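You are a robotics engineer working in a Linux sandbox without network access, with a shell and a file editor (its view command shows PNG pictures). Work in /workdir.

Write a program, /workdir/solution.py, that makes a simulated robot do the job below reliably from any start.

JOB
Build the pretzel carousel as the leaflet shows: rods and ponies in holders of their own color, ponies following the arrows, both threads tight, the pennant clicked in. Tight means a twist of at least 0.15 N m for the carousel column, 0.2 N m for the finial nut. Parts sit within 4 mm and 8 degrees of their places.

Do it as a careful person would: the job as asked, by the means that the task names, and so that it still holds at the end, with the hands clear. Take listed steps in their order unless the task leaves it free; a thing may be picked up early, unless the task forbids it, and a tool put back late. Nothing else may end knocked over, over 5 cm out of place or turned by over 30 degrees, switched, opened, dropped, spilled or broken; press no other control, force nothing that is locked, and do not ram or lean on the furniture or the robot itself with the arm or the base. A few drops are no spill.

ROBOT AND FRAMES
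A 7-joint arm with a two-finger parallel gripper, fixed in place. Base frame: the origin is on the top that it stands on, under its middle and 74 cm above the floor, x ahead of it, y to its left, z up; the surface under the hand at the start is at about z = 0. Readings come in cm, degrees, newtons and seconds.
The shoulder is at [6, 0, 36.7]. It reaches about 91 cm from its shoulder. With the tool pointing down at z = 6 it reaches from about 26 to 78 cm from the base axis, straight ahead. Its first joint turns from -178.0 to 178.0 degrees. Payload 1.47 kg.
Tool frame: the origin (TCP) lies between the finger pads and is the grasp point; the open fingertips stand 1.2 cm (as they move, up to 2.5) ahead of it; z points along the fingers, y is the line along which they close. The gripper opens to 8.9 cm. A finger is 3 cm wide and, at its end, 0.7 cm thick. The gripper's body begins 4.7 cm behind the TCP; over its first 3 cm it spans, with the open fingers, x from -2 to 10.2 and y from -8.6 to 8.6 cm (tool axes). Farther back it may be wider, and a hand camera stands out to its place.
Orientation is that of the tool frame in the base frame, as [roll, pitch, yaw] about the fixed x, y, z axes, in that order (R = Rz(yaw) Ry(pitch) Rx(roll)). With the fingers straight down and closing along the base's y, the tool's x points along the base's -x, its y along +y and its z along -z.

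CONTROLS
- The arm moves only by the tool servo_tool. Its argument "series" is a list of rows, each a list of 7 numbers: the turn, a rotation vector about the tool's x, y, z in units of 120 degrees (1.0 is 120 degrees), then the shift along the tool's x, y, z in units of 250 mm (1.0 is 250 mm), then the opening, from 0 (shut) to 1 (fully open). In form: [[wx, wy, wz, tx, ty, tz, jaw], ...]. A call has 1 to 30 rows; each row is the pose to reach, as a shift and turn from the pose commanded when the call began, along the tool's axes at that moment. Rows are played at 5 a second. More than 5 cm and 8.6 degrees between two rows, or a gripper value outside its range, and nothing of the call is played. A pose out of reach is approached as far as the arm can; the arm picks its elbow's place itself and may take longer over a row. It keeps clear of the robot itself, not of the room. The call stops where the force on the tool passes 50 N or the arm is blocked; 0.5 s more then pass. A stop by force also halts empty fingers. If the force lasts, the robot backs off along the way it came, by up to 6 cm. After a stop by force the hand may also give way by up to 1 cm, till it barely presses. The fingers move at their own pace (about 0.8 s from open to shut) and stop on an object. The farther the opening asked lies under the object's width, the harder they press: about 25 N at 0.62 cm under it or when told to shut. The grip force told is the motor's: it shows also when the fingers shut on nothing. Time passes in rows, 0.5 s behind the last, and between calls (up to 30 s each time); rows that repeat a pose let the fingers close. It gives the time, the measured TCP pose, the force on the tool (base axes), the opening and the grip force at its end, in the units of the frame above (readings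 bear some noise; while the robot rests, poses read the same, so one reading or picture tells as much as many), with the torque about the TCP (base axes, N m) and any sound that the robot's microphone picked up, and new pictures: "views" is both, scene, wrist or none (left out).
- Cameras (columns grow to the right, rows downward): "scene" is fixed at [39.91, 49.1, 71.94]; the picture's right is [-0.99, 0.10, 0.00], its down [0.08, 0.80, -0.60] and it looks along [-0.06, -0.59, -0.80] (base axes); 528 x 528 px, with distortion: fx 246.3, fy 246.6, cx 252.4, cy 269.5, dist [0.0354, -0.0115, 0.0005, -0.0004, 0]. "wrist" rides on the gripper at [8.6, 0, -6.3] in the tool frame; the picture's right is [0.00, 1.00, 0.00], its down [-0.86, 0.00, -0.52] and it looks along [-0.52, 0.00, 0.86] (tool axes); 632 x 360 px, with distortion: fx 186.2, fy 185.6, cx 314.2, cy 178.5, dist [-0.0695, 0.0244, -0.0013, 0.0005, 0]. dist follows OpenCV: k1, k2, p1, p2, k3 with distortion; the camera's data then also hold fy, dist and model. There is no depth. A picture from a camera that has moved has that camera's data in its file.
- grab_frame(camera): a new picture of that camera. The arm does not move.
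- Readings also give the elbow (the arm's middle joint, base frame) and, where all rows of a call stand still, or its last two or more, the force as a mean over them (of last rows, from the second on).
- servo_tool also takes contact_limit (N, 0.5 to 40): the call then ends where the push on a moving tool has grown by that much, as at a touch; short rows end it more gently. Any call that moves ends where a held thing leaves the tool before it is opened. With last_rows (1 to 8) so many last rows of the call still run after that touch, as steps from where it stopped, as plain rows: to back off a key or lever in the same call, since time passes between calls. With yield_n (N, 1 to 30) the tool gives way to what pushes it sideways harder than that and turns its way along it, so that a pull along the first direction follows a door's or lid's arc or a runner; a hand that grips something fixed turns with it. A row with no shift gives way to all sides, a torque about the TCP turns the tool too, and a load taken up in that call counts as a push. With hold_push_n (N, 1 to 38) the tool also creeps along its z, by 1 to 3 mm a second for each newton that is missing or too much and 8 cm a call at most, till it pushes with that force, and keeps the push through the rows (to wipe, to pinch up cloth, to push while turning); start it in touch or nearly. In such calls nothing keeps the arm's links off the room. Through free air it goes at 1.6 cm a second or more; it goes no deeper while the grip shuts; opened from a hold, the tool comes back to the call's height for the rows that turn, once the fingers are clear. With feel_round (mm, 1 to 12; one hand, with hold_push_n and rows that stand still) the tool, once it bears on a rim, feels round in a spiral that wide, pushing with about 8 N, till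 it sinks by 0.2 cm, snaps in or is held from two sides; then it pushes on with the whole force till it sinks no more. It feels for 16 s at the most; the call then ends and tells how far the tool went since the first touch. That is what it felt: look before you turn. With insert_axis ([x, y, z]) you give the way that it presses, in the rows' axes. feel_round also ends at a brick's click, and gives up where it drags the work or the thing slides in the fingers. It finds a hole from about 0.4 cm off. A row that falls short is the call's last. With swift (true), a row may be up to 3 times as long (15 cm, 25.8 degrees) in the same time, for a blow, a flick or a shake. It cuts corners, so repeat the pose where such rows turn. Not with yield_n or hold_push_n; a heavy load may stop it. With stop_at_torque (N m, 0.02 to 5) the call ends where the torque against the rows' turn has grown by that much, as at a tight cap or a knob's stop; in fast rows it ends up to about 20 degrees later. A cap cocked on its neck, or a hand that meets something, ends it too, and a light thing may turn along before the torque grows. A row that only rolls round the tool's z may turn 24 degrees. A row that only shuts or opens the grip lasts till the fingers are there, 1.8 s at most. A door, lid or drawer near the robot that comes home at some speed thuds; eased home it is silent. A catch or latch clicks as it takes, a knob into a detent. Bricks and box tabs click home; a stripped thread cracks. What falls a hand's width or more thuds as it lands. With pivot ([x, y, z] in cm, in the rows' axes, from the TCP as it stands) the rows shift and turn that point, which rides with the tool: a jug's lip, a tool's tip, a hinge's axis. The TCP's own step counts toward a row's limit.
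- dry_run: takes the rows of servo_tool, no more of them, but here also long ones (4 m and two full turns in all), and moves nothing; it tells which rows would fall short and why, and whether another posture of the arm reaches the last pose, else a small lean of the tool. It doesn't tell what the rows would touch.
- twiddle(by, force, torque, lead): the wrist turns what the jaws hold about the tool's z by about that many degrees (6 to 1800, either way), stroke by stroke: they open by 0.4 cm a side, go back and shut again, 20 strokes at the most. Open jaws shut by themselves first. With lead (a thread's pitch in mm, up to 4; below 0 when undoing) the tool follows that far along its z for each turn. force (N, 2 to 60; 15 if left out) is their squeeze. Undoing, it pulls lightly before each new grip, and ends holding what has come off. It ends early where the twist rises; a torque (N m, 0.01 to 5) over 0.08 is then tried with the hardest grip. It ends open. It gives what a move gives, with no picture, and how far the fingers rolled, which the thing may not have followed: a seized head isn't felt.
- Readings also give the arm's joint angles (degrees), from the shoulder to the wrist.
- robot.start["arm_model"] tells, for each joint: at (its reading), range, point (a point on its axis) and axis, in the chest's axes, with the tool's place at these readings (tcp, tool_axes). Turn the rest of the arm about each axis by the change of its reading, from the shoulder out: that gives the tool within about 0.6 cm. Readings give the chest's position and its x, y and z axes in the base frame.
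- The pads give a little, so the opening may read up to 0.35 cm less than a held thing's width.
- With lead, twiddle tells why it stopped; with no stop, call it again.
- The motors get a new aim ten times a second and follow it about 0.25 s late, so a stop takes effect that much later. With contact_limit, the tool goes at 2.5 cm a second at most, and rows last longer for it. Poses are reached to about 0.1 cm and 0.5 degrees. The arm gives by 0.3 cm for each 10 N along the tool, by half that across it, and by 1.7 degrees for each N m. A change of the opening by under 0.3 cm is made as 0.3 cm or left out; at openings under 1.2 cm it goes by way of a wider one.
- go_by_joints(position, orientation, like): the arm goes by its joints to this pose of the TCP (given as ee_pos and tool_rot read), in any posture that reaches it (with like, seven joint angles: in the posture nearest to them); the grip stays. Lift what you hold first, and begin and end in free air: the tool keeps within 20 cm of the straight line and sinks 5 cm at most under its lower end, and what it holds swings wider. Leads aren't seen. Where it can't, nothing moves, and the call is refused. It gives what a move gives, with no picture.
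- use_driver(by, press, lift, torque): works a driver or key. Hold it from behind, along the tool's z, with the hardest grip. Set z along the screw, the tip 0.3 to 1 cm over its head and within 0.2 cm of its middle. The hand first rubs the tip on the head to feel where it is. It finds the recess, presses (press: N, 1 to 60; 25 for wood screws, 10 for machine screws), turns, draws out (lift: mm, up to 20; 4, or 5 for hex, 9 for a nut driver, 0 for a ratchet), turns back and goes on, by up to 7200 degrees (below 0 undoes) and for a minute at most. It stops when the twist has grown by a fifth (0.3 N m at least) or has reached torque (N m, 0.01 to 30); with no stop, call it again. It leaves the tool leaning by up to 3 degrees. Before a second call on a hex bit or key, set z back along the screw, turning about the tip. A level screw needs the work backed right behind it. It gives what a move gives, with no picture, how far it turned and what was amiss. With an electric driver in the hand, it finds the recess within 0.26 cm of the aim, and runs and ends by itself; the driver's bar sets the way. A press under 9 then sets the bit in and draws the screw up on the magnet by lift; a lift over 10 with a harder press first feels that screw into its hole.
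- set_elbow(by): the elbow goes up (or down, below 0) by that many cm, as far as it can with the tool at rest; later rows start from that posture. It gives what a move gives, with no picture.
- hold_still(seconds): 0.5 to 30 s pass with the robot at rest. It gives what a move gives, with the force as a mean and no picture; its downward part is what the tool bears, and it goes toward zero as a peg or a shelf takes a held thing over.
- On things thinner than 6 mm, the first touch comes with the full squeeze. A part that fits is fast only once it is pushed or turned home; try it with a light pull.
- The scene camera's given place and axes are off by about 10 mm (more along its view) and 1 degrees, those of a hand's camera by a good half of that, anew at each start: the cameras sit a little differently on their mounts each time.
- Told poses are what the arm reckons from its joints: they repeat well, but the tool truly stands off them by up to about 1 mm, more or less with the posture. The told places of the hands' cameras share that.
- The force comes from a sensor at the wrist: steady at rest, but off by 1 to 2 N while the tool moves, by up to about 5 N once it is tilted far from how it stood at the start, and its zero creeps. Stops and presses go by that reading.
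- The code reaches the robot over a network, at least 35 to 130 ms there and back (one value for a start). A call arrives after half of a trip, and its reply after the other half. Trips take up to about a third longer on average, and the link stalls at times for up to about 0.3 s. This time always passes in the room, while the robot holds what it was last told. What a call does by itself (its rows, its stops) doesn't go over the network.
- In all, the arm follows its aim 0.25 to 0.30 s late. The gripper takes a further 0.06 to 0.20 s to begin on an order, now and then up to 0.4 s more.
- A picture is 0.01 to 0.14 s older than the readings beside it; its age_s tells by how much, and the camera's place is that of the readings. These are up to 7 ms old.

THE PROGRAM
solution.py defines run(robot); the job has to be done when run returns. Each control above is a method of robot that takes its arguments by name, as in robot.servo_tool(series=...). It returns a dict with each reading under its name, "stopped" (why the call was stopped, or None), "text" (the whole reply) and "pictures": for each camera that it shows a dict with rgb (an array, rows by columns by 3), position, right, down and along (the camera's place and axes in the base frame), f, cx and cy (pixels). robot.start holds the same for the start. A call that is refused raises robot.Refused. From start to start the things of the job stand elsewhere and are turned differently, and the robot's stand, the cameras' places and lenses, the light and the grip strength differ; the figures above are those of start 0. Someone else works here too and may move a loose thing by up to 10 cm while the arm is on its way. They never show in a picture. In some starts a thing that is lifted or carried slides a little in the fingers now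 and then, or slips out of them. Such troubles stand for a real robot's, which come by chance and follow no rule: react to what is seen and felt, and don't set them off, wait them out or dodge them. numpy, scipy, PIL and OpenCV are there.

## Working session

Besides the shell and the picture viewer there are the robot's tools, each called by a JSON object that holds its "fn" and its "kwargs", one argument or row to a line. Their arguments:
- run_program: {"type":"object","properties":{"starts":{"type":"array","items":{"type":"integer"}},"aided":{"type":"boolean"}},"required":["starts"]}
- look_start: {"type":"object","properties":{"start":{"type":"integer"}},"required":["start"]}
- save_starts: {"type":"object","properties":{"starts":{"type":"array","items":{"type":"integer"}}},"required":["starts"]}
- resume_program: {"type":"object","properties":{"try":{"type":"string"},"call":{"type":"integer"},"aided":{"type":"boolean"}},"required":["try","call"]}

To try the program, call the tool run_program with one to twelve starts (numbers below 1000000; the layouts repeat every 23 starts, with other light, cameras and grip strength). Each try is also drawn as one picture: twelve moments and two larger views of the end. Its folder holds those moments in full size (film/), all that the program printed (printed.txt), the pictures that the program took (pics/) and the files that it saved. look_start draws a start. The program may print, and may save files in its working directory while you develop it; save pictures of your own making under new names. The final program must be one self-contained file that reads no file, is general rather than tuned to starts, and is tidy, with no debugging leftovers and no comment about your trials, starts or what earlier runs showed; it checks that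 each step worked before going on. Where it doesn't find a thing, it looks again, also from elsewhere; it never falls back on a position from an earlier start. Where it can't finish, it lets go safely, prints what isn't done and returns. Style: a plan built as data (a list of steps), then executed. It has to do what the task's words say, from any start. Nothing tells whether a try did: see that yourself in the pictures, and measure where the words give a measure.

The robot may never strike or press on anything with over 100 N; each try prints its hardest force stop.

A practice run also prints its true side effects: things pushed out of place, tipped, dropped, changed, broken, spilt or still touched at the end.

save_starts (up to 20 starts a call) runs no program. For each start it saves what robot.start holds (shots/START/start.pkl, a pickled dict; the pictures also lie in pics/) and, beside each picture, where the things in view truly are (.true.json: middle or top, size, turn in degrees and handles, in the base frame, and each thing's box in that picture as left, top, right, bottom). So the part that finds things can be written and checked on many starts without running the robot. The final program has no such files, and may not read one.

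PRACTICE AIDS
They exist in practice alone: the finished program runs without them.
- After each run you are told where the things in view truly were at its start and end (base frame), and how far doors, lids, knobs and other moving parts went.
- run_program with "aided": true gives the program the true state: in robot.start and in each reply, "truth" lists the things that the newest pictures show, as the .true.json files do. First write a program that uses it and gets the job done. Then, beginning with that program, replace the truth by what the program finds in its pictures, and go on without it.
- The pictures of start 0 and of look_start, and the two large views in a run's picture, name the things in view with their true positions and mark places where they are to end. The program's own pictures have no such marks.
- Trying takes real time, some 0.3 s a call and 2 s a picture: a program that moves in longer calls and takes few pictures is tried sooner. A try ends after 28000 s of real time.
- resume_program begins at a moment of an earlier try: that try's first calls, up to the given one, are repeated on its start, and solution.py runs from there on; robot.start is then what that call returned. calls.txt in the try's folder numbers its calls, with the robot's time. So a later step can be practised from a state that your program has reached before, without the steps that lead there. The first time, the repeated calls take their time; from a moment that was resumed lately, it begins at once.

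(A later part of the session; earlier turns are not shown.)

{"fn": "run_program", "kwargs": {
  "starts": [1139,1140,1141,1142,1143,1144,1145,1146,1147,1148,1149,1150]
}}

```text
start 1139: the program ran to its end; ended at 1543 s after 740 calls; force stops 0; side effects: none; picture: runs/081_start1139/film.png
truly, at the start (base frame, cm): carousel base middle [33.4, 10.8, 2.1], turned -53.0 degrees; rod guide middle [19.8, 24.4, 1.0], turned 48.0 degrees; pink pretzel rod middle [38.3, -6.2, 7.4], turned 131.0 degrees; white pretzel rod middle [47.0, 1.2, 7.4], turned 131.0 degrees; pink pretzel rod middle [41.2, -3.7, 7.4], turned 131.0 degrees; white pretzel rod middle [49.9, 3.7, 7.4], turned 131.0 degrees; pink pretzel rod middle [44.1, -1.3, 7.4], turned 131.0 degrees; white pretzel rod middle [52.7, 6.2, 7.4], turned 131.0 degrees; blue pony middle [43.0, -17.3, 4.0], turned -78.0 degrees; yellow pony middle [48.8, -16.1, 4.0], turned -78.0 degrees; purple pony middle [54.7, -14.8, 4.0], turned -78.0 degrees; blue pony middle [44.7, -25.7, 4.0], turned -78.0 degrees; yellow pony middle [50.6, -24.5, 4.0], turned -78.0 degrees; purple pony middle [56.5, -23.3, 4.0], turned -78.0 degrees; striped canopy middle [8.3, 51.0, 2.9], turned 44.0 degrees; carousel column middle [22.7, 2.7, 1.1], turned 164.0 degrees
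truly, at the end (base frame, cm): carousel base middle [30.7, -33.5, 2.1], turned -54.0 degrees; pink pretzel rod middle [30.2, -29.5, 8.8], turned 102.0 degrees; blue pony middle [26.3, -27.5, 5.6], turned -144.0 degrees; yellow pony middle [23.3, -34.3, 5.6], turned -85.0 degrees; purple pony middle [33.7, -26.7, 5.6], turned 156.0 degrees; striped canopy middle [30.8, -33.5, 15.9], turned 152.0 degrees; finial nut middle [30.7, -33.5, 20.2], turned -68.0 degrees; pennant middle [29.1, -33.7, 22.7], turned -173.0 degrees; pony board middle [49.8, -20.5, 1.1], turned -78.0 degrees; rod holder middle [43.9, -1.4, 1.5], turned -49.0 degrees
done: make room round the base
screw on the column: the column is not where it was
done: screw on the column
seat the rod guide: the rod guide is not where it was
done: seat the rod guide
done: seat the white rod
done: seat the white rod
done: seat the white rod
done: seat the pink rod
done: seat the pink rod
done: seat the pink rod
done: seat the yellow pony
done: seat the blue pony
done: seat the blue pony
done: seat the yellow pony
done: seat the purple pony
done: seat the purple pony
done: look over the base
done: seat the canopy
done: screw on the finial nut
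done: click in the pennant
done: look over the base

start 1140: the program ran to its end; ended at 1304 s after 663 calls; force stops 0; side effects: none; picture: runs/081_start1140/film.png
truly, at the start (base frame, cm): carousel base middle [40.3, 28.1, 2.1], turned 101.0 degrees; rod guide middle [19.8, 29.6, 1.0], turned 22.0 degrees; pink pretzel rod middle [57.2, 11.8, 7.4], turned 179.0 degrees; white pretzel rod middle [57.5, 23.2, 7.4], turned 179.0 degrees; pink pretzel rod middle [57.3, 15.6, 7.4], turned 179.0 degrees; white pretzel rod middle [57.6, 27.0, 7.4], turned 179.0 degrees; pink pretzel rod middle [57.4, 19.4, 7.4], turned 179.0 degrees; white pretzel rod middle [57.7, 30.8, 7.4], turned 179.0 degrees; blue pony middle [68.9, 19.0, 4.0], turned -10.0 degrees; yellow pony middle [69.9, 24.9, 4.0], turned -10.0 degrees; purple pony middle [70.9, 30.8, 4.0], turned -10.0 degrees; blue pony middle [77.3, 17.5, 4.0], turned -10.0 degrees; yellow pony middle [78.3, 23.4, 4.0], turned -10.0 degrees; purple pony middle [79.3, 29.4, 4.0], turned -10.0 degrees; striped canopy middle [-2.1, 30.9, 2.9], turned -43.0 degrees; carousel column middle [44.3, 6.4, 1.1], turned -133.0 degrees
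truly, at the end (base frame, cm): carousel base middle [40.3, 28.1, 2.1], turned 101.0 degrees; white pretzel rod middle [41.6, 31.8, 8.8], turned 176.0 degrees; blue pony middle [38.9, 35.4, 5.6], turned -169.0 degrees; yellow pony middle [33.3, 30.6, 5.6], turned -110.0 degrees; purple pony middle [45.9, 32.9, 5.6], turned 130.0 degrees; purple pony middle [34.6, 23.3, 5.6], turned -49.0 degrees; striped canopy middle [40.3, 28.1, 15.9], turned -22.0 degrees; finial nut middle [40.3, 28.1, 20.2], turned -119.0 degrees; pennant middle [41.5, 29.2, 22.7], turned 41.0 degrees; leaflet middle [37.6, 50.8, 13.3], turned -1.0 degrees; peg block middle [23.5, 15.0, 1.2], turned 0.0 degrees
done: make room round the base
done: screw on the column
done: seat the rod guide
done: seat the pink rod
done: seat the pink rod
done: seat the pink rod
done: seat the white rod
done: seat the white rod
done: seat the white rod
done: seat the blue pony
done: seat the yellow pony
done: seat the purple pony
done: seat the blue pony
done: seat the yellow pony
done: seat the purple pony
done: look over the base
done: seat the canopy
done: screw on the finial nut
done: click in the pennant
done: look over the base

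start 1141: the program ran to its end; ended at 1439 s after 730 calls; force stops 0; side effects: none; picture: runs/081_start1141/film.png
truly, at the start (base frame, cm): carousel base middle [33.9, 14.7, 2.1], turned -55.0 degrees; rod guide middle [59.8, 13.3, 1.0], turned 23.0 degrees; pink pretzel rod middle [23.1, 1.3, 7.4], turned 48.0 degrees; white pretzel rod middle [31.6, -6.3, 7.4], turned 48.0 degrees; pink pretzel rod middle [25.9, -1.2, 7.4], turned 48.0 degrees; white pretzel rod middle [34.4, -8.8, 7.4], turned 48.0 degrees; pink pretzel rod middle [28.7, -3.7, 7.4], turned 48.0 degrees; white pretzel rod middle [37.2, -11.4, 7.4], turned 48.0 degrees; blue pony middle [22.2, -16.5, 4.0], turned -141.0 degrees; yellow pony middle [25.9, -21.2, 4.0], turned -141.0 degrees; purple pony middle [29.7, -25.9, 4.0], turned -141.0 degrees; blue pony middle [15.5, -21.9, 4.0], turned -141.0 degrees; yellow pony middle [19.2, -26.6, 4.0], turned -141.0 degrees; purple pony middle [23.0, -31.2, 4.0], turned -141.0 degrees; striped canopy middle [82.4, 23.8, 2.9], turned -158.0 degrees; carousel column middle [51.9, 2.8, 1.1], turned 155.0 degrees
truly, at the end (base frame, cm): carousel base middle [34.9, 34.6, 2.1], turned -54.0 degrees; purple pony middle [31.9, 27.8, 5.6], turned -24.0 degrees; blue pony middle [30.6, 40.5, 5.6], turned -145.0 degrees; yellow pony middle [27.5, 33.9, 5.6], turned -86.0 degrees; striped canopy middle [34.9, 34.6, 15.9], turned -110.0 degrees; finial nut middle [34.9, 34.6, 20.2], turned -175.0 degrees; pennant middle [35.1, 36.2, 22.7], turned 82.0 degrees
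done: make room round the base
done: screw on the column
done: seat the rod guide
done: seat the white rod
done: seat the white rod
done: seat the white rod
done: seat the pink rod
done: seat the pink rod
done: seat the pink rod
done: seat the purple pony
done: seat the purple pony
done: seat the yellow pony
done: seat the yellow pony
done: seat the blue pony
done: seat the blue pony
done: look over the base
done: seat the canopy
done: screw on the finial nut
done: click in the pennant
done: look over the base

start 1142: the program ran to its end; ended at 1670 s after 845 calls; force stops 0; side effects: none; picture: runs/081_start1142/film.png
truly, at the start (base frame, cm): carousel base middle [31.8, 7.0, 2.1], turned 39.0 degrees; rod guide middle [44.8, -6.4, 1.0], turned 47.0 degrees; pink pretzel rod middle [23.1, -9.3, 7.4], turned 36.0 degrees; white pretzel rod middle [29.9, -18.5, 7.4], turned 36.0 degrees; pink pretzel rod middle [25.4, -12.3, 7.4], turned 36.0 degrees; white pretzel rod middle [32.1, -21.5, 7.4], turned 36.0 degrees; pink pretzel rod middle [27.6, -15.4, 7.4], turned 36.0 degrees; white pretzel rod middle [34.4, -24.6, 7.4], turned 36.0 degrees; blue pony middle [8.8, -19.4, 4.0], turned -125.0 degrees; yellow pony middle [13.7, -22.9, 4.0], turned -125.0 degrees; purple pony middle [18.6, -26.3, 4.0], turned -125.0 degrees; blue pony middle [3.9, -26.4, 4.0], turned -125.0 degrees; yellow pony middle [8.8, -29.9, 4.0], turned -125.0 degrees; purple pony middle [13.7, -33.3, 4.0], turned -125.0 degrees; striped canopy middle [72.0, 21.8, 2.9], turned 71.0 degrees; carousel column middle [55.9, 12.2, 1.1], turned 179.0 degrees
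truly, at the end (base frame, cm): carousel base middle [31.3, 33.2, 2.1], turned 39.0 degrees; pink pretzel rod middle [27.3, 32.5, 8.8], turned -140.0 degrees; blue pony middle [37.0, 37.9, 5.6], turned 129.0 degrees; yellow pony middle [32.4, 25.9, 5.6], turned 9.0 degrees; blue pony middle [25.5, 28.5, 5.6], turned -51.0 degrees; purple pony middle [24.4, 35.9, 5.6], turned -111.0 degrees; striped canopy middle [31.3, 33.1, 15.9], turned 115.0 degrees; finial nut middle [31.3, 33.2, 20.2], turned 78.0 degrees; pennant middle [31.0, 34.8, 22.7], turned 99.0 degrees; peg block middle [45.1, 15.9, 1.2], turned -135.0 degrees
done: make room round the base
done: screw on the column
seat the rod guide: the rod guide is not where it was
done: seat the rod guide
done: seat the white rod
done: seat the white rod
done: seat the white rod
done: seat the pink rod
done: seat the pink rod
done: seat the pink rod
done: seat the purple pony
done: seat the yellow pony
seat the purple pony: things don't stand as planned
done: seat the purple pony
seat the blue pony: things don't stand as planned
done: seat the blue pony
done: seat the yellow pony
seat the blue pony: the blue pony is not where it was
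done: seat the blue pony
done: look over the base
done: seat the canopy
done: screw on the finial nut
done: click in the pennant
done: look over the base

start 1143: the program ran to its end; ended at 1472 s after 717 calls; force stops 0; side effects: none; picture: runs/081_start1143/film.png
truly, at the start (base frame, cm): carousel base middle [26.6, 14.1, 2.1], turned -86.0 degrees; rod guide middle [32.8, 35.0, 1.0], turned -95.0 degrees; pink pretzel rod middle [23.3, -4.3, 7.4], turned 94.0 degrees; white pretzel rod middle [34.6, -3.5, 7.4], turned 94.0 degrees; pink pretzel rod middle [27.1, -4.0, 7.4], turned 94.0 degrees; white pretzel rod middle [38.4, -3.2, 7.4], turned 94.0 degrees; pink pretzel rod middle [30.8, -3.8, 7.4], turned 94.0 degrees; white pretzel rod middle [42.2, -2.9, 7.4], turned 94.0 degrees; blue pony middle [17.9, -18.0, 4.0], turned -73.0 degrees; yellow pony middle [23.7, -16.3, 4.0], turned -73.0 degrees; purple pony middle [29.4, -14.6, 4.0], turned -73.0 degrees; blue pony middle [20.4, -26.3, 4.0], turned -73.0 degrees; yellow pony middle [26.1, -24.6, 4.0], turned -73.0 degrees; purple pony middle [31.9, -22.9, 4.0], turned -73.0 degrees; striped canopy middle [38.2, 55.5, 2.9], turned 123.0 degrees; carousel column middle [7.1, 43.8, 1.1], turned 89.0 degrees
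truly, at the end (base frame, cm): carousel base middle [34.0, 18.1, 2.1], turned -66.0 degrees; white pretzel rod middle [30.8, 20.4, 8.8], turned 173.0 degrees; purple pony middle [38.4, 24.0, 5.6], turned 144.0 degrees; blue pony middle [31.1, 24.9, 5.6], turned -157.0 degrees; yellow pony middle [26.6, 19.0, 5.6], turned -97.0 degrees; purple pony middle [29.6, 12.2, 5.6], turned -37.0 degrees; striped canopy middle [33.9, 18.0, 15.9], turned 131.0 degrees; finial nut middle [34.0, 18.1, 20.2], turned -85.0 degrees; pennant middle [32.7, 19.1, 22.7], turned 141.0 degrees; peg block middle [20.0, 31.5, 1.2], turned -90.0 degrees; rod holder middle [30.7, -3.8, 1.5], turned -86.0 degrees; leaflet middle [56.0, 13.3, 13.3], turned -91.0 degrees
done: make room round the base
done: screw on the column
done: seat the rod guide
done: seat the white rod
done: seat the white rod
done: seat the white rod
done: seat the pink rod
done: seat the pink rod
done: seat the pink rod
done: seat the purple pony
done: seat the yellow pony
done: seat the blue pony
done: seat the purple pony
done: seat the yellow pony
done: seat the blue pony
done: look over the base
done: seat the canopy
screw on the finial nut: the finial nut is not where it was
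done: screw on the finial nut
done: click in the pennant
done: look over the base

start 1144: the program ran to its end; ended at 2059 s after 1089 calls; force stops 0; side effects: none; picture: runs/081_start1144/film.png
truly, at the start (base frame, cm): carousel base middle [27.3, 21.7, 2.1], turned 123.0 degrees; rod guide middle [56.0, 11.1, 1.0], turned -145.0 degrees; pink pretzel rod middle [26.7, -3.4, 7.4], turned 42.0 degrees; white pretzel rod middle [34.2, -11.9, 7.4], turned 42.0 degrees; pink pretzel rod middle [29.2, -6.2, 7.4], turned 42.0 degrees; white pretzel rod middle [36.8, -14.8, 7.4], turned 42.0 degrees; pink pretzel rod middle [31.7, -9.1, 7.4], turned 42.0 degrees; white pretzel rod middle [39.3, -17.6, 7.4], turned 42.0 degrees; blue pony middle [19.7, -14.3, 4.0], turned -141.0 degrees; yellow pony middle [23.5, -19.0, 4.0], turned -141.0 degrees; purple pony middle [27.3, -23.6, 4.0], turned -141.0 degrees; blue pony middle [13.1, -19.8, 4.0], turned -141.0 degrees; yellow pony middle [16.9, -24.4, 4.0], turned -141.0 degrees; purple pony middle [20.7, -29.1, 4.0], turned -141.0 degrees; striped canopy middle [68.8, 36.5, 2.9], turned -36.0 degrees; carousel column middle [78.2, 20.6, 1.1], turned -130.0 degrees
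truly, at the end (base frame, cm): carousel base middle [38.5, 14.2, 2.1], turned 123.0 degrees; blue pony middle [34.4, 20.4, 5.6], turned -147.0 degrees; yellow pony middle [31.0, 13.8, 5.6], turned -87.0 degrees; purple pony middle [41.9, 20.8, 5.6], turned 153.0 degrees; striped canopy middle [38.5, 14.2, 15.9], turned -37.0 degrees; finial nut middle [38.5, 14.2, 20.2], turned -96.0 degrees; pennant middle [39.2, 15.7, 22.7], turned 64.0 degrees; rod holder middle [31.6, -8.9, 1.5], turned -138.0 degrees; peg block middle [50.6, 22.3, 1.2], turned -135.0 degrees
make room round the base: the base is not where it was
done: make room round the base
done: screw on the column
done: seat the rod guide
done: seat the white rod
done: seat the white rod
done: seat the white rod
done: seat the pink rod
done: seat the pink rod
done: seat the pink rod
done: seat the purple pony
done: seat the purple pony
seat the yellow pony: things don't stand as planned
done: seat the yellow pony
done: seat the yellow pony
done: seat the blue pony
seat the blue pony: the arm was stopped on its way: the held thing left the tool; the commanded pose is now the measured one
seat the blue pony: there is no free way
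seat the blue pony: the blue pony doesn't go in
done: seat the blue pony
done: look over the base
done: seat the canopy
done: screw on the finial nut
done: click in the pennant
done: look over the base

start 1145: the program ran to its end; ended at 1523 s after 789 calls; force stops 0; side effects: none; picture: runs/081_start1145/film.png
truly, at the start (base frame, cm): carousel base middle [37.8, -2.5, 2.1], turned -135.0 degrees; rod guide middle [53.1, 8.2, 1.0], turned -153.0 degrees; pink pretzel rod middle [22.0, -6.1, 7.4], turned 49.0 degrees; white pretzel rod middle [30.6, -13.5, 7.4], turned 49.0 degrees; pink pretzel rod middle [24.9, -8.6, 7.4], turned 49.0 degrees; white pretzel rod middle [33.5, -16.0, 7.4], turned 49.0 degrees; pink pretzel rod middle [27.8, -11.0, 7.4], turned 49.0 degrees; white pretzel rod middle [36.4, -18.5, 7.4], turned 49.0 degrees; blue pony middle [17.9, -18.9, 4.0], turned -156.0 degrees; yellow pony middle [20.3, -24.4, 4.0], turned -156.0 degrees; purple pony middle [22.7, -29.9, 4.0], turned -156.0 degrees; blue pony middle [10.0, -22.3, 4.0], turned -156.0 degrees; yellow pony middle [12.4, -27.8, 4.0], turned -156.0 degrees; purple pony middle [14.8, -33.3, 4.0], turned -156.0 degrees; striped canopy middle [72.3, 21.2, 2.9], turned -14.0 degrees; carousel column middle [22.2, 5.1, 1.1], turned -152.0 degrees
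truly, at the end (base frame, cm): carousel base middle [37.8, -2.5, 2.1], turned -135.0 degrees; pink pretzel rod middle [35.0, 0.3, 8.8], turned 165.0 degrees; white pretzel rod middle [38.8, 1.4, 8.8], turned 75.0 degrees; purple pony middle [45.0, -4.4, 5.6], turned 75.0 degrees; blue pony middle [43.1, 2.7, 5.6], turned 135.0 degrees; yellow pony middle [35.9, 4.7, 5.6], turned -166.0 degrees; purple pony middle [30.7, -0.5, 5.6], turned -105.0 degrees; striped canopy middle [37.9, -2.5, 15.9], turned -24.0 degrees; carousel column middle [37.8, -2.5, 11.2], turned -119.0 degrees; finial nut middle [37.8, -2.5, 20.2], turned 77.0 degrees; pennant middle [38.7, -1.1, 22.7], turned 59.0 degrees; rod holder middle [27.7, -10.9, 1.5], turned -131.0 degrees; peg block middle [43.5, 15.2, 1.2], turned -135.0 degrees; leaflet middle [54.6, -22.1, 13.3], turned -133.0 degrees; pony board middle [15.9, -26.3, 1.1], turned -156.0 degrees
done: make room round the base
done: screw on the column
done: seat the rod guide
done: seat the white rod
done: seat the white rod
done: seat the white rod
done: seat the pink rod
done: seat the pink rod
done: seat the pink rod
done: seat the purple pony
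done: seat the purple pony
done: seat the yellow pony
done: seat the yellow pony
done: seat the blue pony
done: seat the blue pony
done: look over the base
done: seat the canopy
done: screw on the finial nut
done: click in the pennant
done: look over the base

start 1146: the program ran to its end; ended at 1358 s after 694 calls; force stops 0; side effects: none; picture: runs/081_start1146/film.png
truly, at the start (base frame, cm): carousel base middle [32.3, 36.0, 2.1], turned -86.0 degrees; rod guide middle [34.8, 56.5, 1.0], turned -165.0 degrees; pink pretzel rod middle [20.9, 21.8, 7.4], turned 87.0 degrees; white pretzel rod middle [32.3, 21.2, 7.4], turned 87.0 degrees; pink pretzel rod middle [24.7, 21.6, 7.4], turned 87.0 degrees; white pretzel rod middle [36.1, 21.0, 7.4], turned 87.0 degrees; pink pretzel rod middle [28.5, 21.4, 7.4], turned 87.0 degrees; white pretzel rod middle [39.9, 20.8, 7.4], turned 87.0 degrees; blue pony middle [28.3, 1.9, 4.0], turned -54.0 degrees; yellow pony middle [33.1, 5.4, 4.0], turned -54.0 degrees; purple pony middle [37.9, 9.0, 4.0], turned -54.0 degrees; blue pony middle [33.3, -5.1, 4.0], turned -54.0 degrees; yellow pony middle [38.2, -1.5, 4.0], turned -54.0 degrees; purple pony middle [43.0, 2.0, 4.0], turned -54.0 degrees; striped canopy middle [33.2, 77.6, 2.9], turned 54.0 degrees; carousel column middle [14.8, 33.2, 1.1], turned 4.0 degrees
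truly, at the end (base frame, cm): carousel base middle [32.3, 36.0, 2.1], turned -86.0 degrees; blue pony middle [32.8, 28.6, 5.6], turned 3.0 degrees; yellow pony middle [25.6, 39.2, 5.6], turned -117.0 degrees; purple pony middle [26.1, 31.9, 5.6], turned -57.0 degrees; striped canopy middle [32.3, 36.0, 15.9], turned 66.0 degrees; finial nut middle [32.3, 36.0, 20.2], turned 164.0 degrees; pennant middle [32.5, 37.6, 22.7], turned 80.0 degrees; rod holder middle [28.3, 21.4, 1.5], turned -93.0 degrees; peg block middle [20.0, 51.5, 1.2], turned -90.0 degrees; leaflet middle [55.5, 38.5, 13.3], turned -93.0 degrees
done: make room round the base
done: screw on the column
done: seat the rod guide
done: seat the white rod
done: seat the white rod
done: seat the white rod
done: seat the pink rod
done: seat the pink rod
done: seat the pink rod
seat the purple pony: things don't stand as planned
done: seat the purple pony
done: seat the purple pony
done: seat the yellow pony
done: seat the blue pony
done: seat the yellow pony
done: seat the blue pony
done: look over the base
done: seat the canopy
done: screw on the finial nut
done: click in the pennant
done: look over the base

start 1147: the program ran to its end; ended at 1300 s after 616 calls; force stops 0; side effects: none; picture: runs/081_start1147/film.png
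truly, at the start (base frame, cm): carousel base middle [33.9, -3.4, 2.1], turned -51.0 degrees; rod guide middle [28.2, 22.6, 1.0], turned 37.0 degrees; pink pretzel rod middle [44.8, -15.6, 7.4], turned 129.0 degrees; white pretzel rod middle [53.6, -8.4, 7.4], turned 129.0 degrees; pink pretzel rod middle [47.7, -13.2, 7.4], turned 129.0 degrees; white pretzel rod middle [56.5, -6.0, 7.4], turned 129.0 degrees; pink pretzel rod middle [50.7, -10.8, 7.4], turned 129.0 degrees; white pretzel rod middle [59.5, -3.6, 7.4], turned 129.0 degrees; blue pony middle [54.7, -28.8, 4.0], turned -24.0 degrees; yellow pony middle [57.1, -23.3, 4.0], turned -24.0 degrees; purple pony middle [59.5, -17.8, 4.0], turned -24.0 degrees; blue pony middle [62.5, -32.3, 4.0], turned -24.0 degrees; yellow pony middle [65.0, -26.8, 4.0], turned -24.0 degrees; purple pony middle [67.4, -21.3, 4.0], turned -24.0 degrees; striped canopy middle [6.9, 33.8, 2.9], turned 96.0 degrees; carousel column middle [46.8, 7.8, 1.1], turned -58.0 degrees
truly, at the end (base frame, cm): carousel base middle [33.9, -3.5, 2.1], turned -51.0 degrees; pink pretzel rod middle [33.3, 0.5, 8.8], turned 174.0 degrees; yellow pony middle [26.6, -4.6, 5.6], turned -81.0 degrees; blue pony middle [29.2, 2.3, 5.6], turned -141.0 degrees; purple pony middle [36.6, 3.5, 5.6], turned 159.0 degrees; striped canopy middle [33.9, -3.5, 15.9], turned -90.0 degrees; finial nut middle [33.9, -3.5, 20.2], turned -105.0 degrees; pennant middle [32.7, -4.5, 22.7], turned -139.0 degrees; peg block middle [20.2, 8.1, 1.2], turned -45.0 degrees; leaflet middle [57.9, 19.7, 13.3], turned -49.0 degrees; rod holder middle [50.5, -11.0, 1.5], turned -50.0 degrees
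done: make room round the base
done: screw on the column
done: seat the rod guide
done: seat the pink rod
done: seat the pink rod
done: seat the pink rod
done: seat the white rod
done: seat the white rod
done: seat the white rod
done: seat the yellow pony
done: seat the purple pony
done: seat the blue pony
done: seat the yellow pony
done: seat the purple pony
done: seat the blue pony
done: look over the base
done: seat the canopy
done: screw on the finial nut
done: click in the pennant
done: look over the base

start 1148: the program ran to its end; ended at 1361 s after 678 calls; force stops 0; side effects: none; picture: runs/081_start1148/film.png
truly, at the start (base frame, cm): carousel base middle [47.1, 1.3, 2.1], turned -136.0 degrees; rod guide middle [63.4, 14.5, 1.0], turned -121.0 degrees; pink pretzel rod middle [25.7, 0.3, 7.4], turned 40.0 degrees; white pretzel rod middle [33.1, -8.4, 7.4], turned 40.0 degrees; pink pretzel rod middle [28.2, -2.6, 7.4], turned 40.0 degrees; white pretzel rod middle [35.5, -11.3, 7.4], turned 40.0 degrees; pink pretzel rod middle [30.6, -5.5, 7.4], turned 40.0 degrees; white pretzel rod middle [38.0, -14.2, 7.4], turned 40.0 degrees; blue pony middle [16.3, -15.8, 4.0], turned -113.0 degrees; yellow pony middle [21.8, -18.2, 4.0], turned -113.0 degrees; purple pony middle [27.3, -20.6, 4.0], turned -113.0 degrees; blue pony middle [12.9, -23.7, 4.0], turned -113.0 degrees; yellow pony middle [18.4, -26.1, 4.0], turned -113.0 degrees; purple pony middle [23.9, -28.5, 4.0], turned -113.0 degrees; striped canopy middle [73.7, 31.1, 2.9], turned 48.0 degrees; carousel column middle [41.9, 27.0, 1.1], turned 32.0 degrees
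truly, at the end (base frame, cm): carousel base middle [47.1, 1.3, 2.1], turned -136.0 degrees; pink pretzel rod middle [44.3, 4.2, 8.8], turned 167.0 degrees; white pretzel rod middle [48.2, 5.0, 8.8], turned 104.0 degrees; blue pony middle [41.8, -3.9, 5.6], turned -46.0 degrees; blue pony middle [52.4, 6.4, 5.6], turned 134.0 degrees; yellow pony middle [45.3, 8.5, 5.6], turned -166.0 degrees; purple pony middle [40.0, 3.3, 5.6], turned -106.0 degrees; striped canopy middle [47.1, 1.2, 15.9], turned 28.0 degrees; carousel column middle [47.1, 1.3, 11.2], turned 32.0 degrees; finial nut middle [47.1, 1.3, 20.2], turned 84.0 degrees; pennant middle [48.2, 2.4, 22.7], turned 45.0 degrees; rod holder middle [30.5, -5.4, 1.5], turned -140.0 degrees; peg block middle [50.6, 22.3, 1.2], turned -135.0 degrees; leaflet middle [64.3, -14.8, 13.3], turned -135.0 degrees
done: make room round the base
done: screw on the column
done: seat the rod guide
done: seat the white rod
done: seat the white rod
done: seat the white rod
done: seat the pink rod
done: seat the pink rod
done: seat the pink rod
done: seat the purple pony
done: seat the purple pony
done: seat the yellow pony
done: seat the blue pony
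done: seat the yellow pony
done: seat the blue pony
done: look over the base
done: seat the canopy
done: screw on the finial nut
done: click in the pennant
done: look over the base

start 1149: the program ran to its end; ended at 1713 s after 854 calls; force stops 0; side effects: none; picture: runs/081_start1149/film.png
truly, at the start (base frame, cm): carousel base middle [39.5, 8.1, 2.1], turned 51.0 degrees; rod guide middle [64.7, 13.2, 1.0], turned -137.0 degrees; pink pretzel rod middle [25.6, -1.4, 7.4], turned 43.0 degrees; white pretzel rod middle [33.4, -9.8, 7.4], turned 43.0 degrees; pink pretzel rod middle [28.2, -4.2, 7.4], turned 43.0 degrees; white pretzel rod middle [35.9, -12.6, 7.4], turned 43.0 degrees; pink pretzel rod middle [30.8, -7.0, 7.4], turned 43.0 degrees; white pretzel rod middle [38.5, -15.4, 7.4], turned 43.0 degrees; blue pony middle [16.9, -14.5, 4.0], turned -126.0 degrees; yellow pony middle [21.7, -18.0, 4.0], turned -126.0 degrees; purple pony middle [26.6, -21.5, 4.0], turned -126.0 degrees; blue pony middle [11.9, -21.5, 4.0], turned -126.0 degrees; yellow pony middle [16.7, -25.0, 4.0], turned -126.0 degrees; purple pony middle [21.6, -28.5, 4.0], turned -126.0 degrees; striped canopy middle [79.3, 26.1, 2.9], turned -147.0 degrees; carousel column middle [47.1, 28.2, 1.1], turned -6.0 degrees
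truly, at the end (base frame, cm): carousel base middle [39.4, 8.2, 2.1], turned 51.0 degrees; blue pony middle [44.1, 13.9, 5.6], turned 141.0 degrees; yellow pony middle [36.8, 15.1, 5.6], turned -160.0 degrees; purple pony middle [32.2, 9.4, 5.6], turned -100.0 degrees; striped canopy middle [39.5, 8.2, 15.9], turned -138.0 degrees; finial nut middle [39.4, 8.2, 20.2], turned 93.0 degrees; pennant middle [40.5, 9.4, 22.7], turned 49.0 degrees; rod holder middle [30.7, -6.8, 1.5], turned -138.0 degrees; peg block middle [55.3, 22.3, 1.2], turned -128.0 degrees
done: make room round the base
done: screw on the column
done: seat the rod guide
done: seat the white rod
done: seat the white rod
done: seat the white rod
done: seat the pink rod
done: seat the pink rod
done: seat the pink rod
seat the purple pony: the arm was stopped on its way: the held thing left the tool; the commanded pose is now the measured one
done: seat the purple pony
seat the purple pony: things don't stand as planned
done: seat the purple pony
done: seat the yellow pony
seat the yellow pony: something is in the way
done: seat the yellow pony
done: seat the blue pony
done: seat the blue pony
done: look over the base
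done: seat the canopy
done: screw on the finial nut
done: click in the pennant
done: look over the base

start 1150: the program ran to its end; ended at 1543 s after 750 calls; force stops 0; side effects: none; picture: runs/081_start1150/film.png
truly, at the start (base frame, cm): carousel base middle [22.5, -6.1, 2.1], turned 90.0 degrees; rod guide middle [32.3, 11.3, 1.0], turned -90.0 degrees; pink pretzel rod middle [18.5, -21.2, 7.4], turned 89.0 degrees; white pretzel rod middle [29.9, -21.4, 7.4], turned 89.0 degrees; pink pretzel rod middle [22.3, -21.3, 7.4], turned 89.0 degrees; white pretzel rod middle [33.7, -21.5, 7.4], turned 89.0 degrees; pink pretzel rod middle [26.1, -21.3, 7.4], turned 89.0 degrees; white pretzel rod middle [37.5, -21.5, 7.4], turned 89.0 degrees; blue pony middle [18.1, -31.3, 4.0], turned -118.0 degrees; yellow pony middle [23.4, -34.1, 4.0], turned -118.0 degrees; purple pony middle [28.7, -36.9, 4.0], turned -118.0 degrees; blue pony middle [14.0, -38.9, 4.0], turned -118.0 degrees; yellow pony middle [19.3, -41.7, 4.0], turned -118.0 degrees; purple pony middle [24.6, -44.5, 4.0], turned -118.0 degrees; striped canopy middle [48.8, 32.1, 2.9], turned 166.0 degrees; carousel column middle [13.6, 35.5, 1.1], turned -161.0 degrees
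truly, at the end (base frame, cm): carousel base middle [1.0, -33.0, 2.1], turned 110.0 degrees; pink pretzel rod middle [4.8, -31.6, 8.8], turned 96.0 degrees; white pretzel rod middle [1.7, -29.1, 8.8], turned 110.0 degrees; white pretzel rod middle [4.1, -35.5, 8.8], turned 20.0 degrees; pink pretzel rod middle [-2.0, -30.4, 8.8], turned 6.0 degrees; blue pony middle [3.6, -40.0, 5.6], turned 19.0 degrees; yellow pony middle [8.3, -34.3, 5.6], turned 80.0 degrees; blue pony middle [-1.5, -26.1, 5.6], turned -160.0 degrees; purple pony middle [5.7, -27.3, 5.6], turned 140.0 degrees; striped canopy middle [1.0, -33.0, 15.9], turned -118.0 degrees; carousel column middle [1.0, -33.0, 11.2], turned 43.0 degrees; pennant middle [0.1, -31.7, 22.7], turned 125.0 degrees; rod holder middle [25.9, -21.3, 1.5], turned -91.0 degrees; pony board middle [21.3, -38.1, 1.1], turned -118.0 degrees; peg block middle [20.0, 11.5, 1.2], turned -90.0 degrees; leaflet middle [52.4, -12.0, 13.3], turned -90.0 degrees
done: make room round the base
done: screw on the column
done: seat the rod guide
done: seat the white rod
done: seat the white rod
done: seat the white rod
done: seat the pink rod
done: seat the pink rod
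done: seat the pink rod
done: seat the yellow pony
done: seat the purple pony
done: seat the purple pony
done: seat the blue pony
done: seat the yellow pony
done: seat the blue pony
done: look over the base
done: seat the canopy
done: screw on the finial nut
done: click in the pennant
done: look over the base
```

```bash
cd /workdir && cat t_last.py; python3 t_last.py runs/081_start*; for d in runs/081_start*; do echo $d $(grep -c "warning\|not done\|given up" $d/printed.txt); done; tail -3 runs/081_start1139/calls.txt | cut -c1-200
```

```text
# the last six wrist pictures (pony flanks) of tries -> v/a.png
import sys,glob
from PIL import Image,ImageDraw
ds=sys.argv[1:]; W,H,Z=104,104,1.8
M=Image.new('RGB',(int(6*W*Z),int(len(ds)*H*Z)))
for r,d in enumerate(ds):
    fs=sorted(glob.glob(d+'/pics/*_wrist.png'),key=lambda f:int(f.split('/')[-1].split('_')[0]))[-6:]
    for c,f in enumerate(fs):
        im=Image.open(f).convert('RGB').crop((316-W//2,180-H//2,316+W//2,180+H//2)).resize((int(W*Z),int(H*Z)),Image.LANCZOS).rotate(180)
        ImageDraw.Draw(im).text((3,3),d[-4:],fill=(255,0,0)); M.paste(im,(int(c*W*Z),int(r*H*Z)))
M.save('v/a.png')
runs/081_start1139 0
runs/081_start1140 0
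runs/081_start1141 0
runs/081_start1142 0
runs/081_start1143 0
runs/081_start1144 0
runs/081_start1145 0
runs/081_start1146 0
runs/081_start1147 0
runs/081_start1148 0
runs/081_start1149 0
runs/081_start1150 0
736 1540.4 s go_by_joints
737 1540.5 s grab_frame
738 1542.6 s go_by_joints
```

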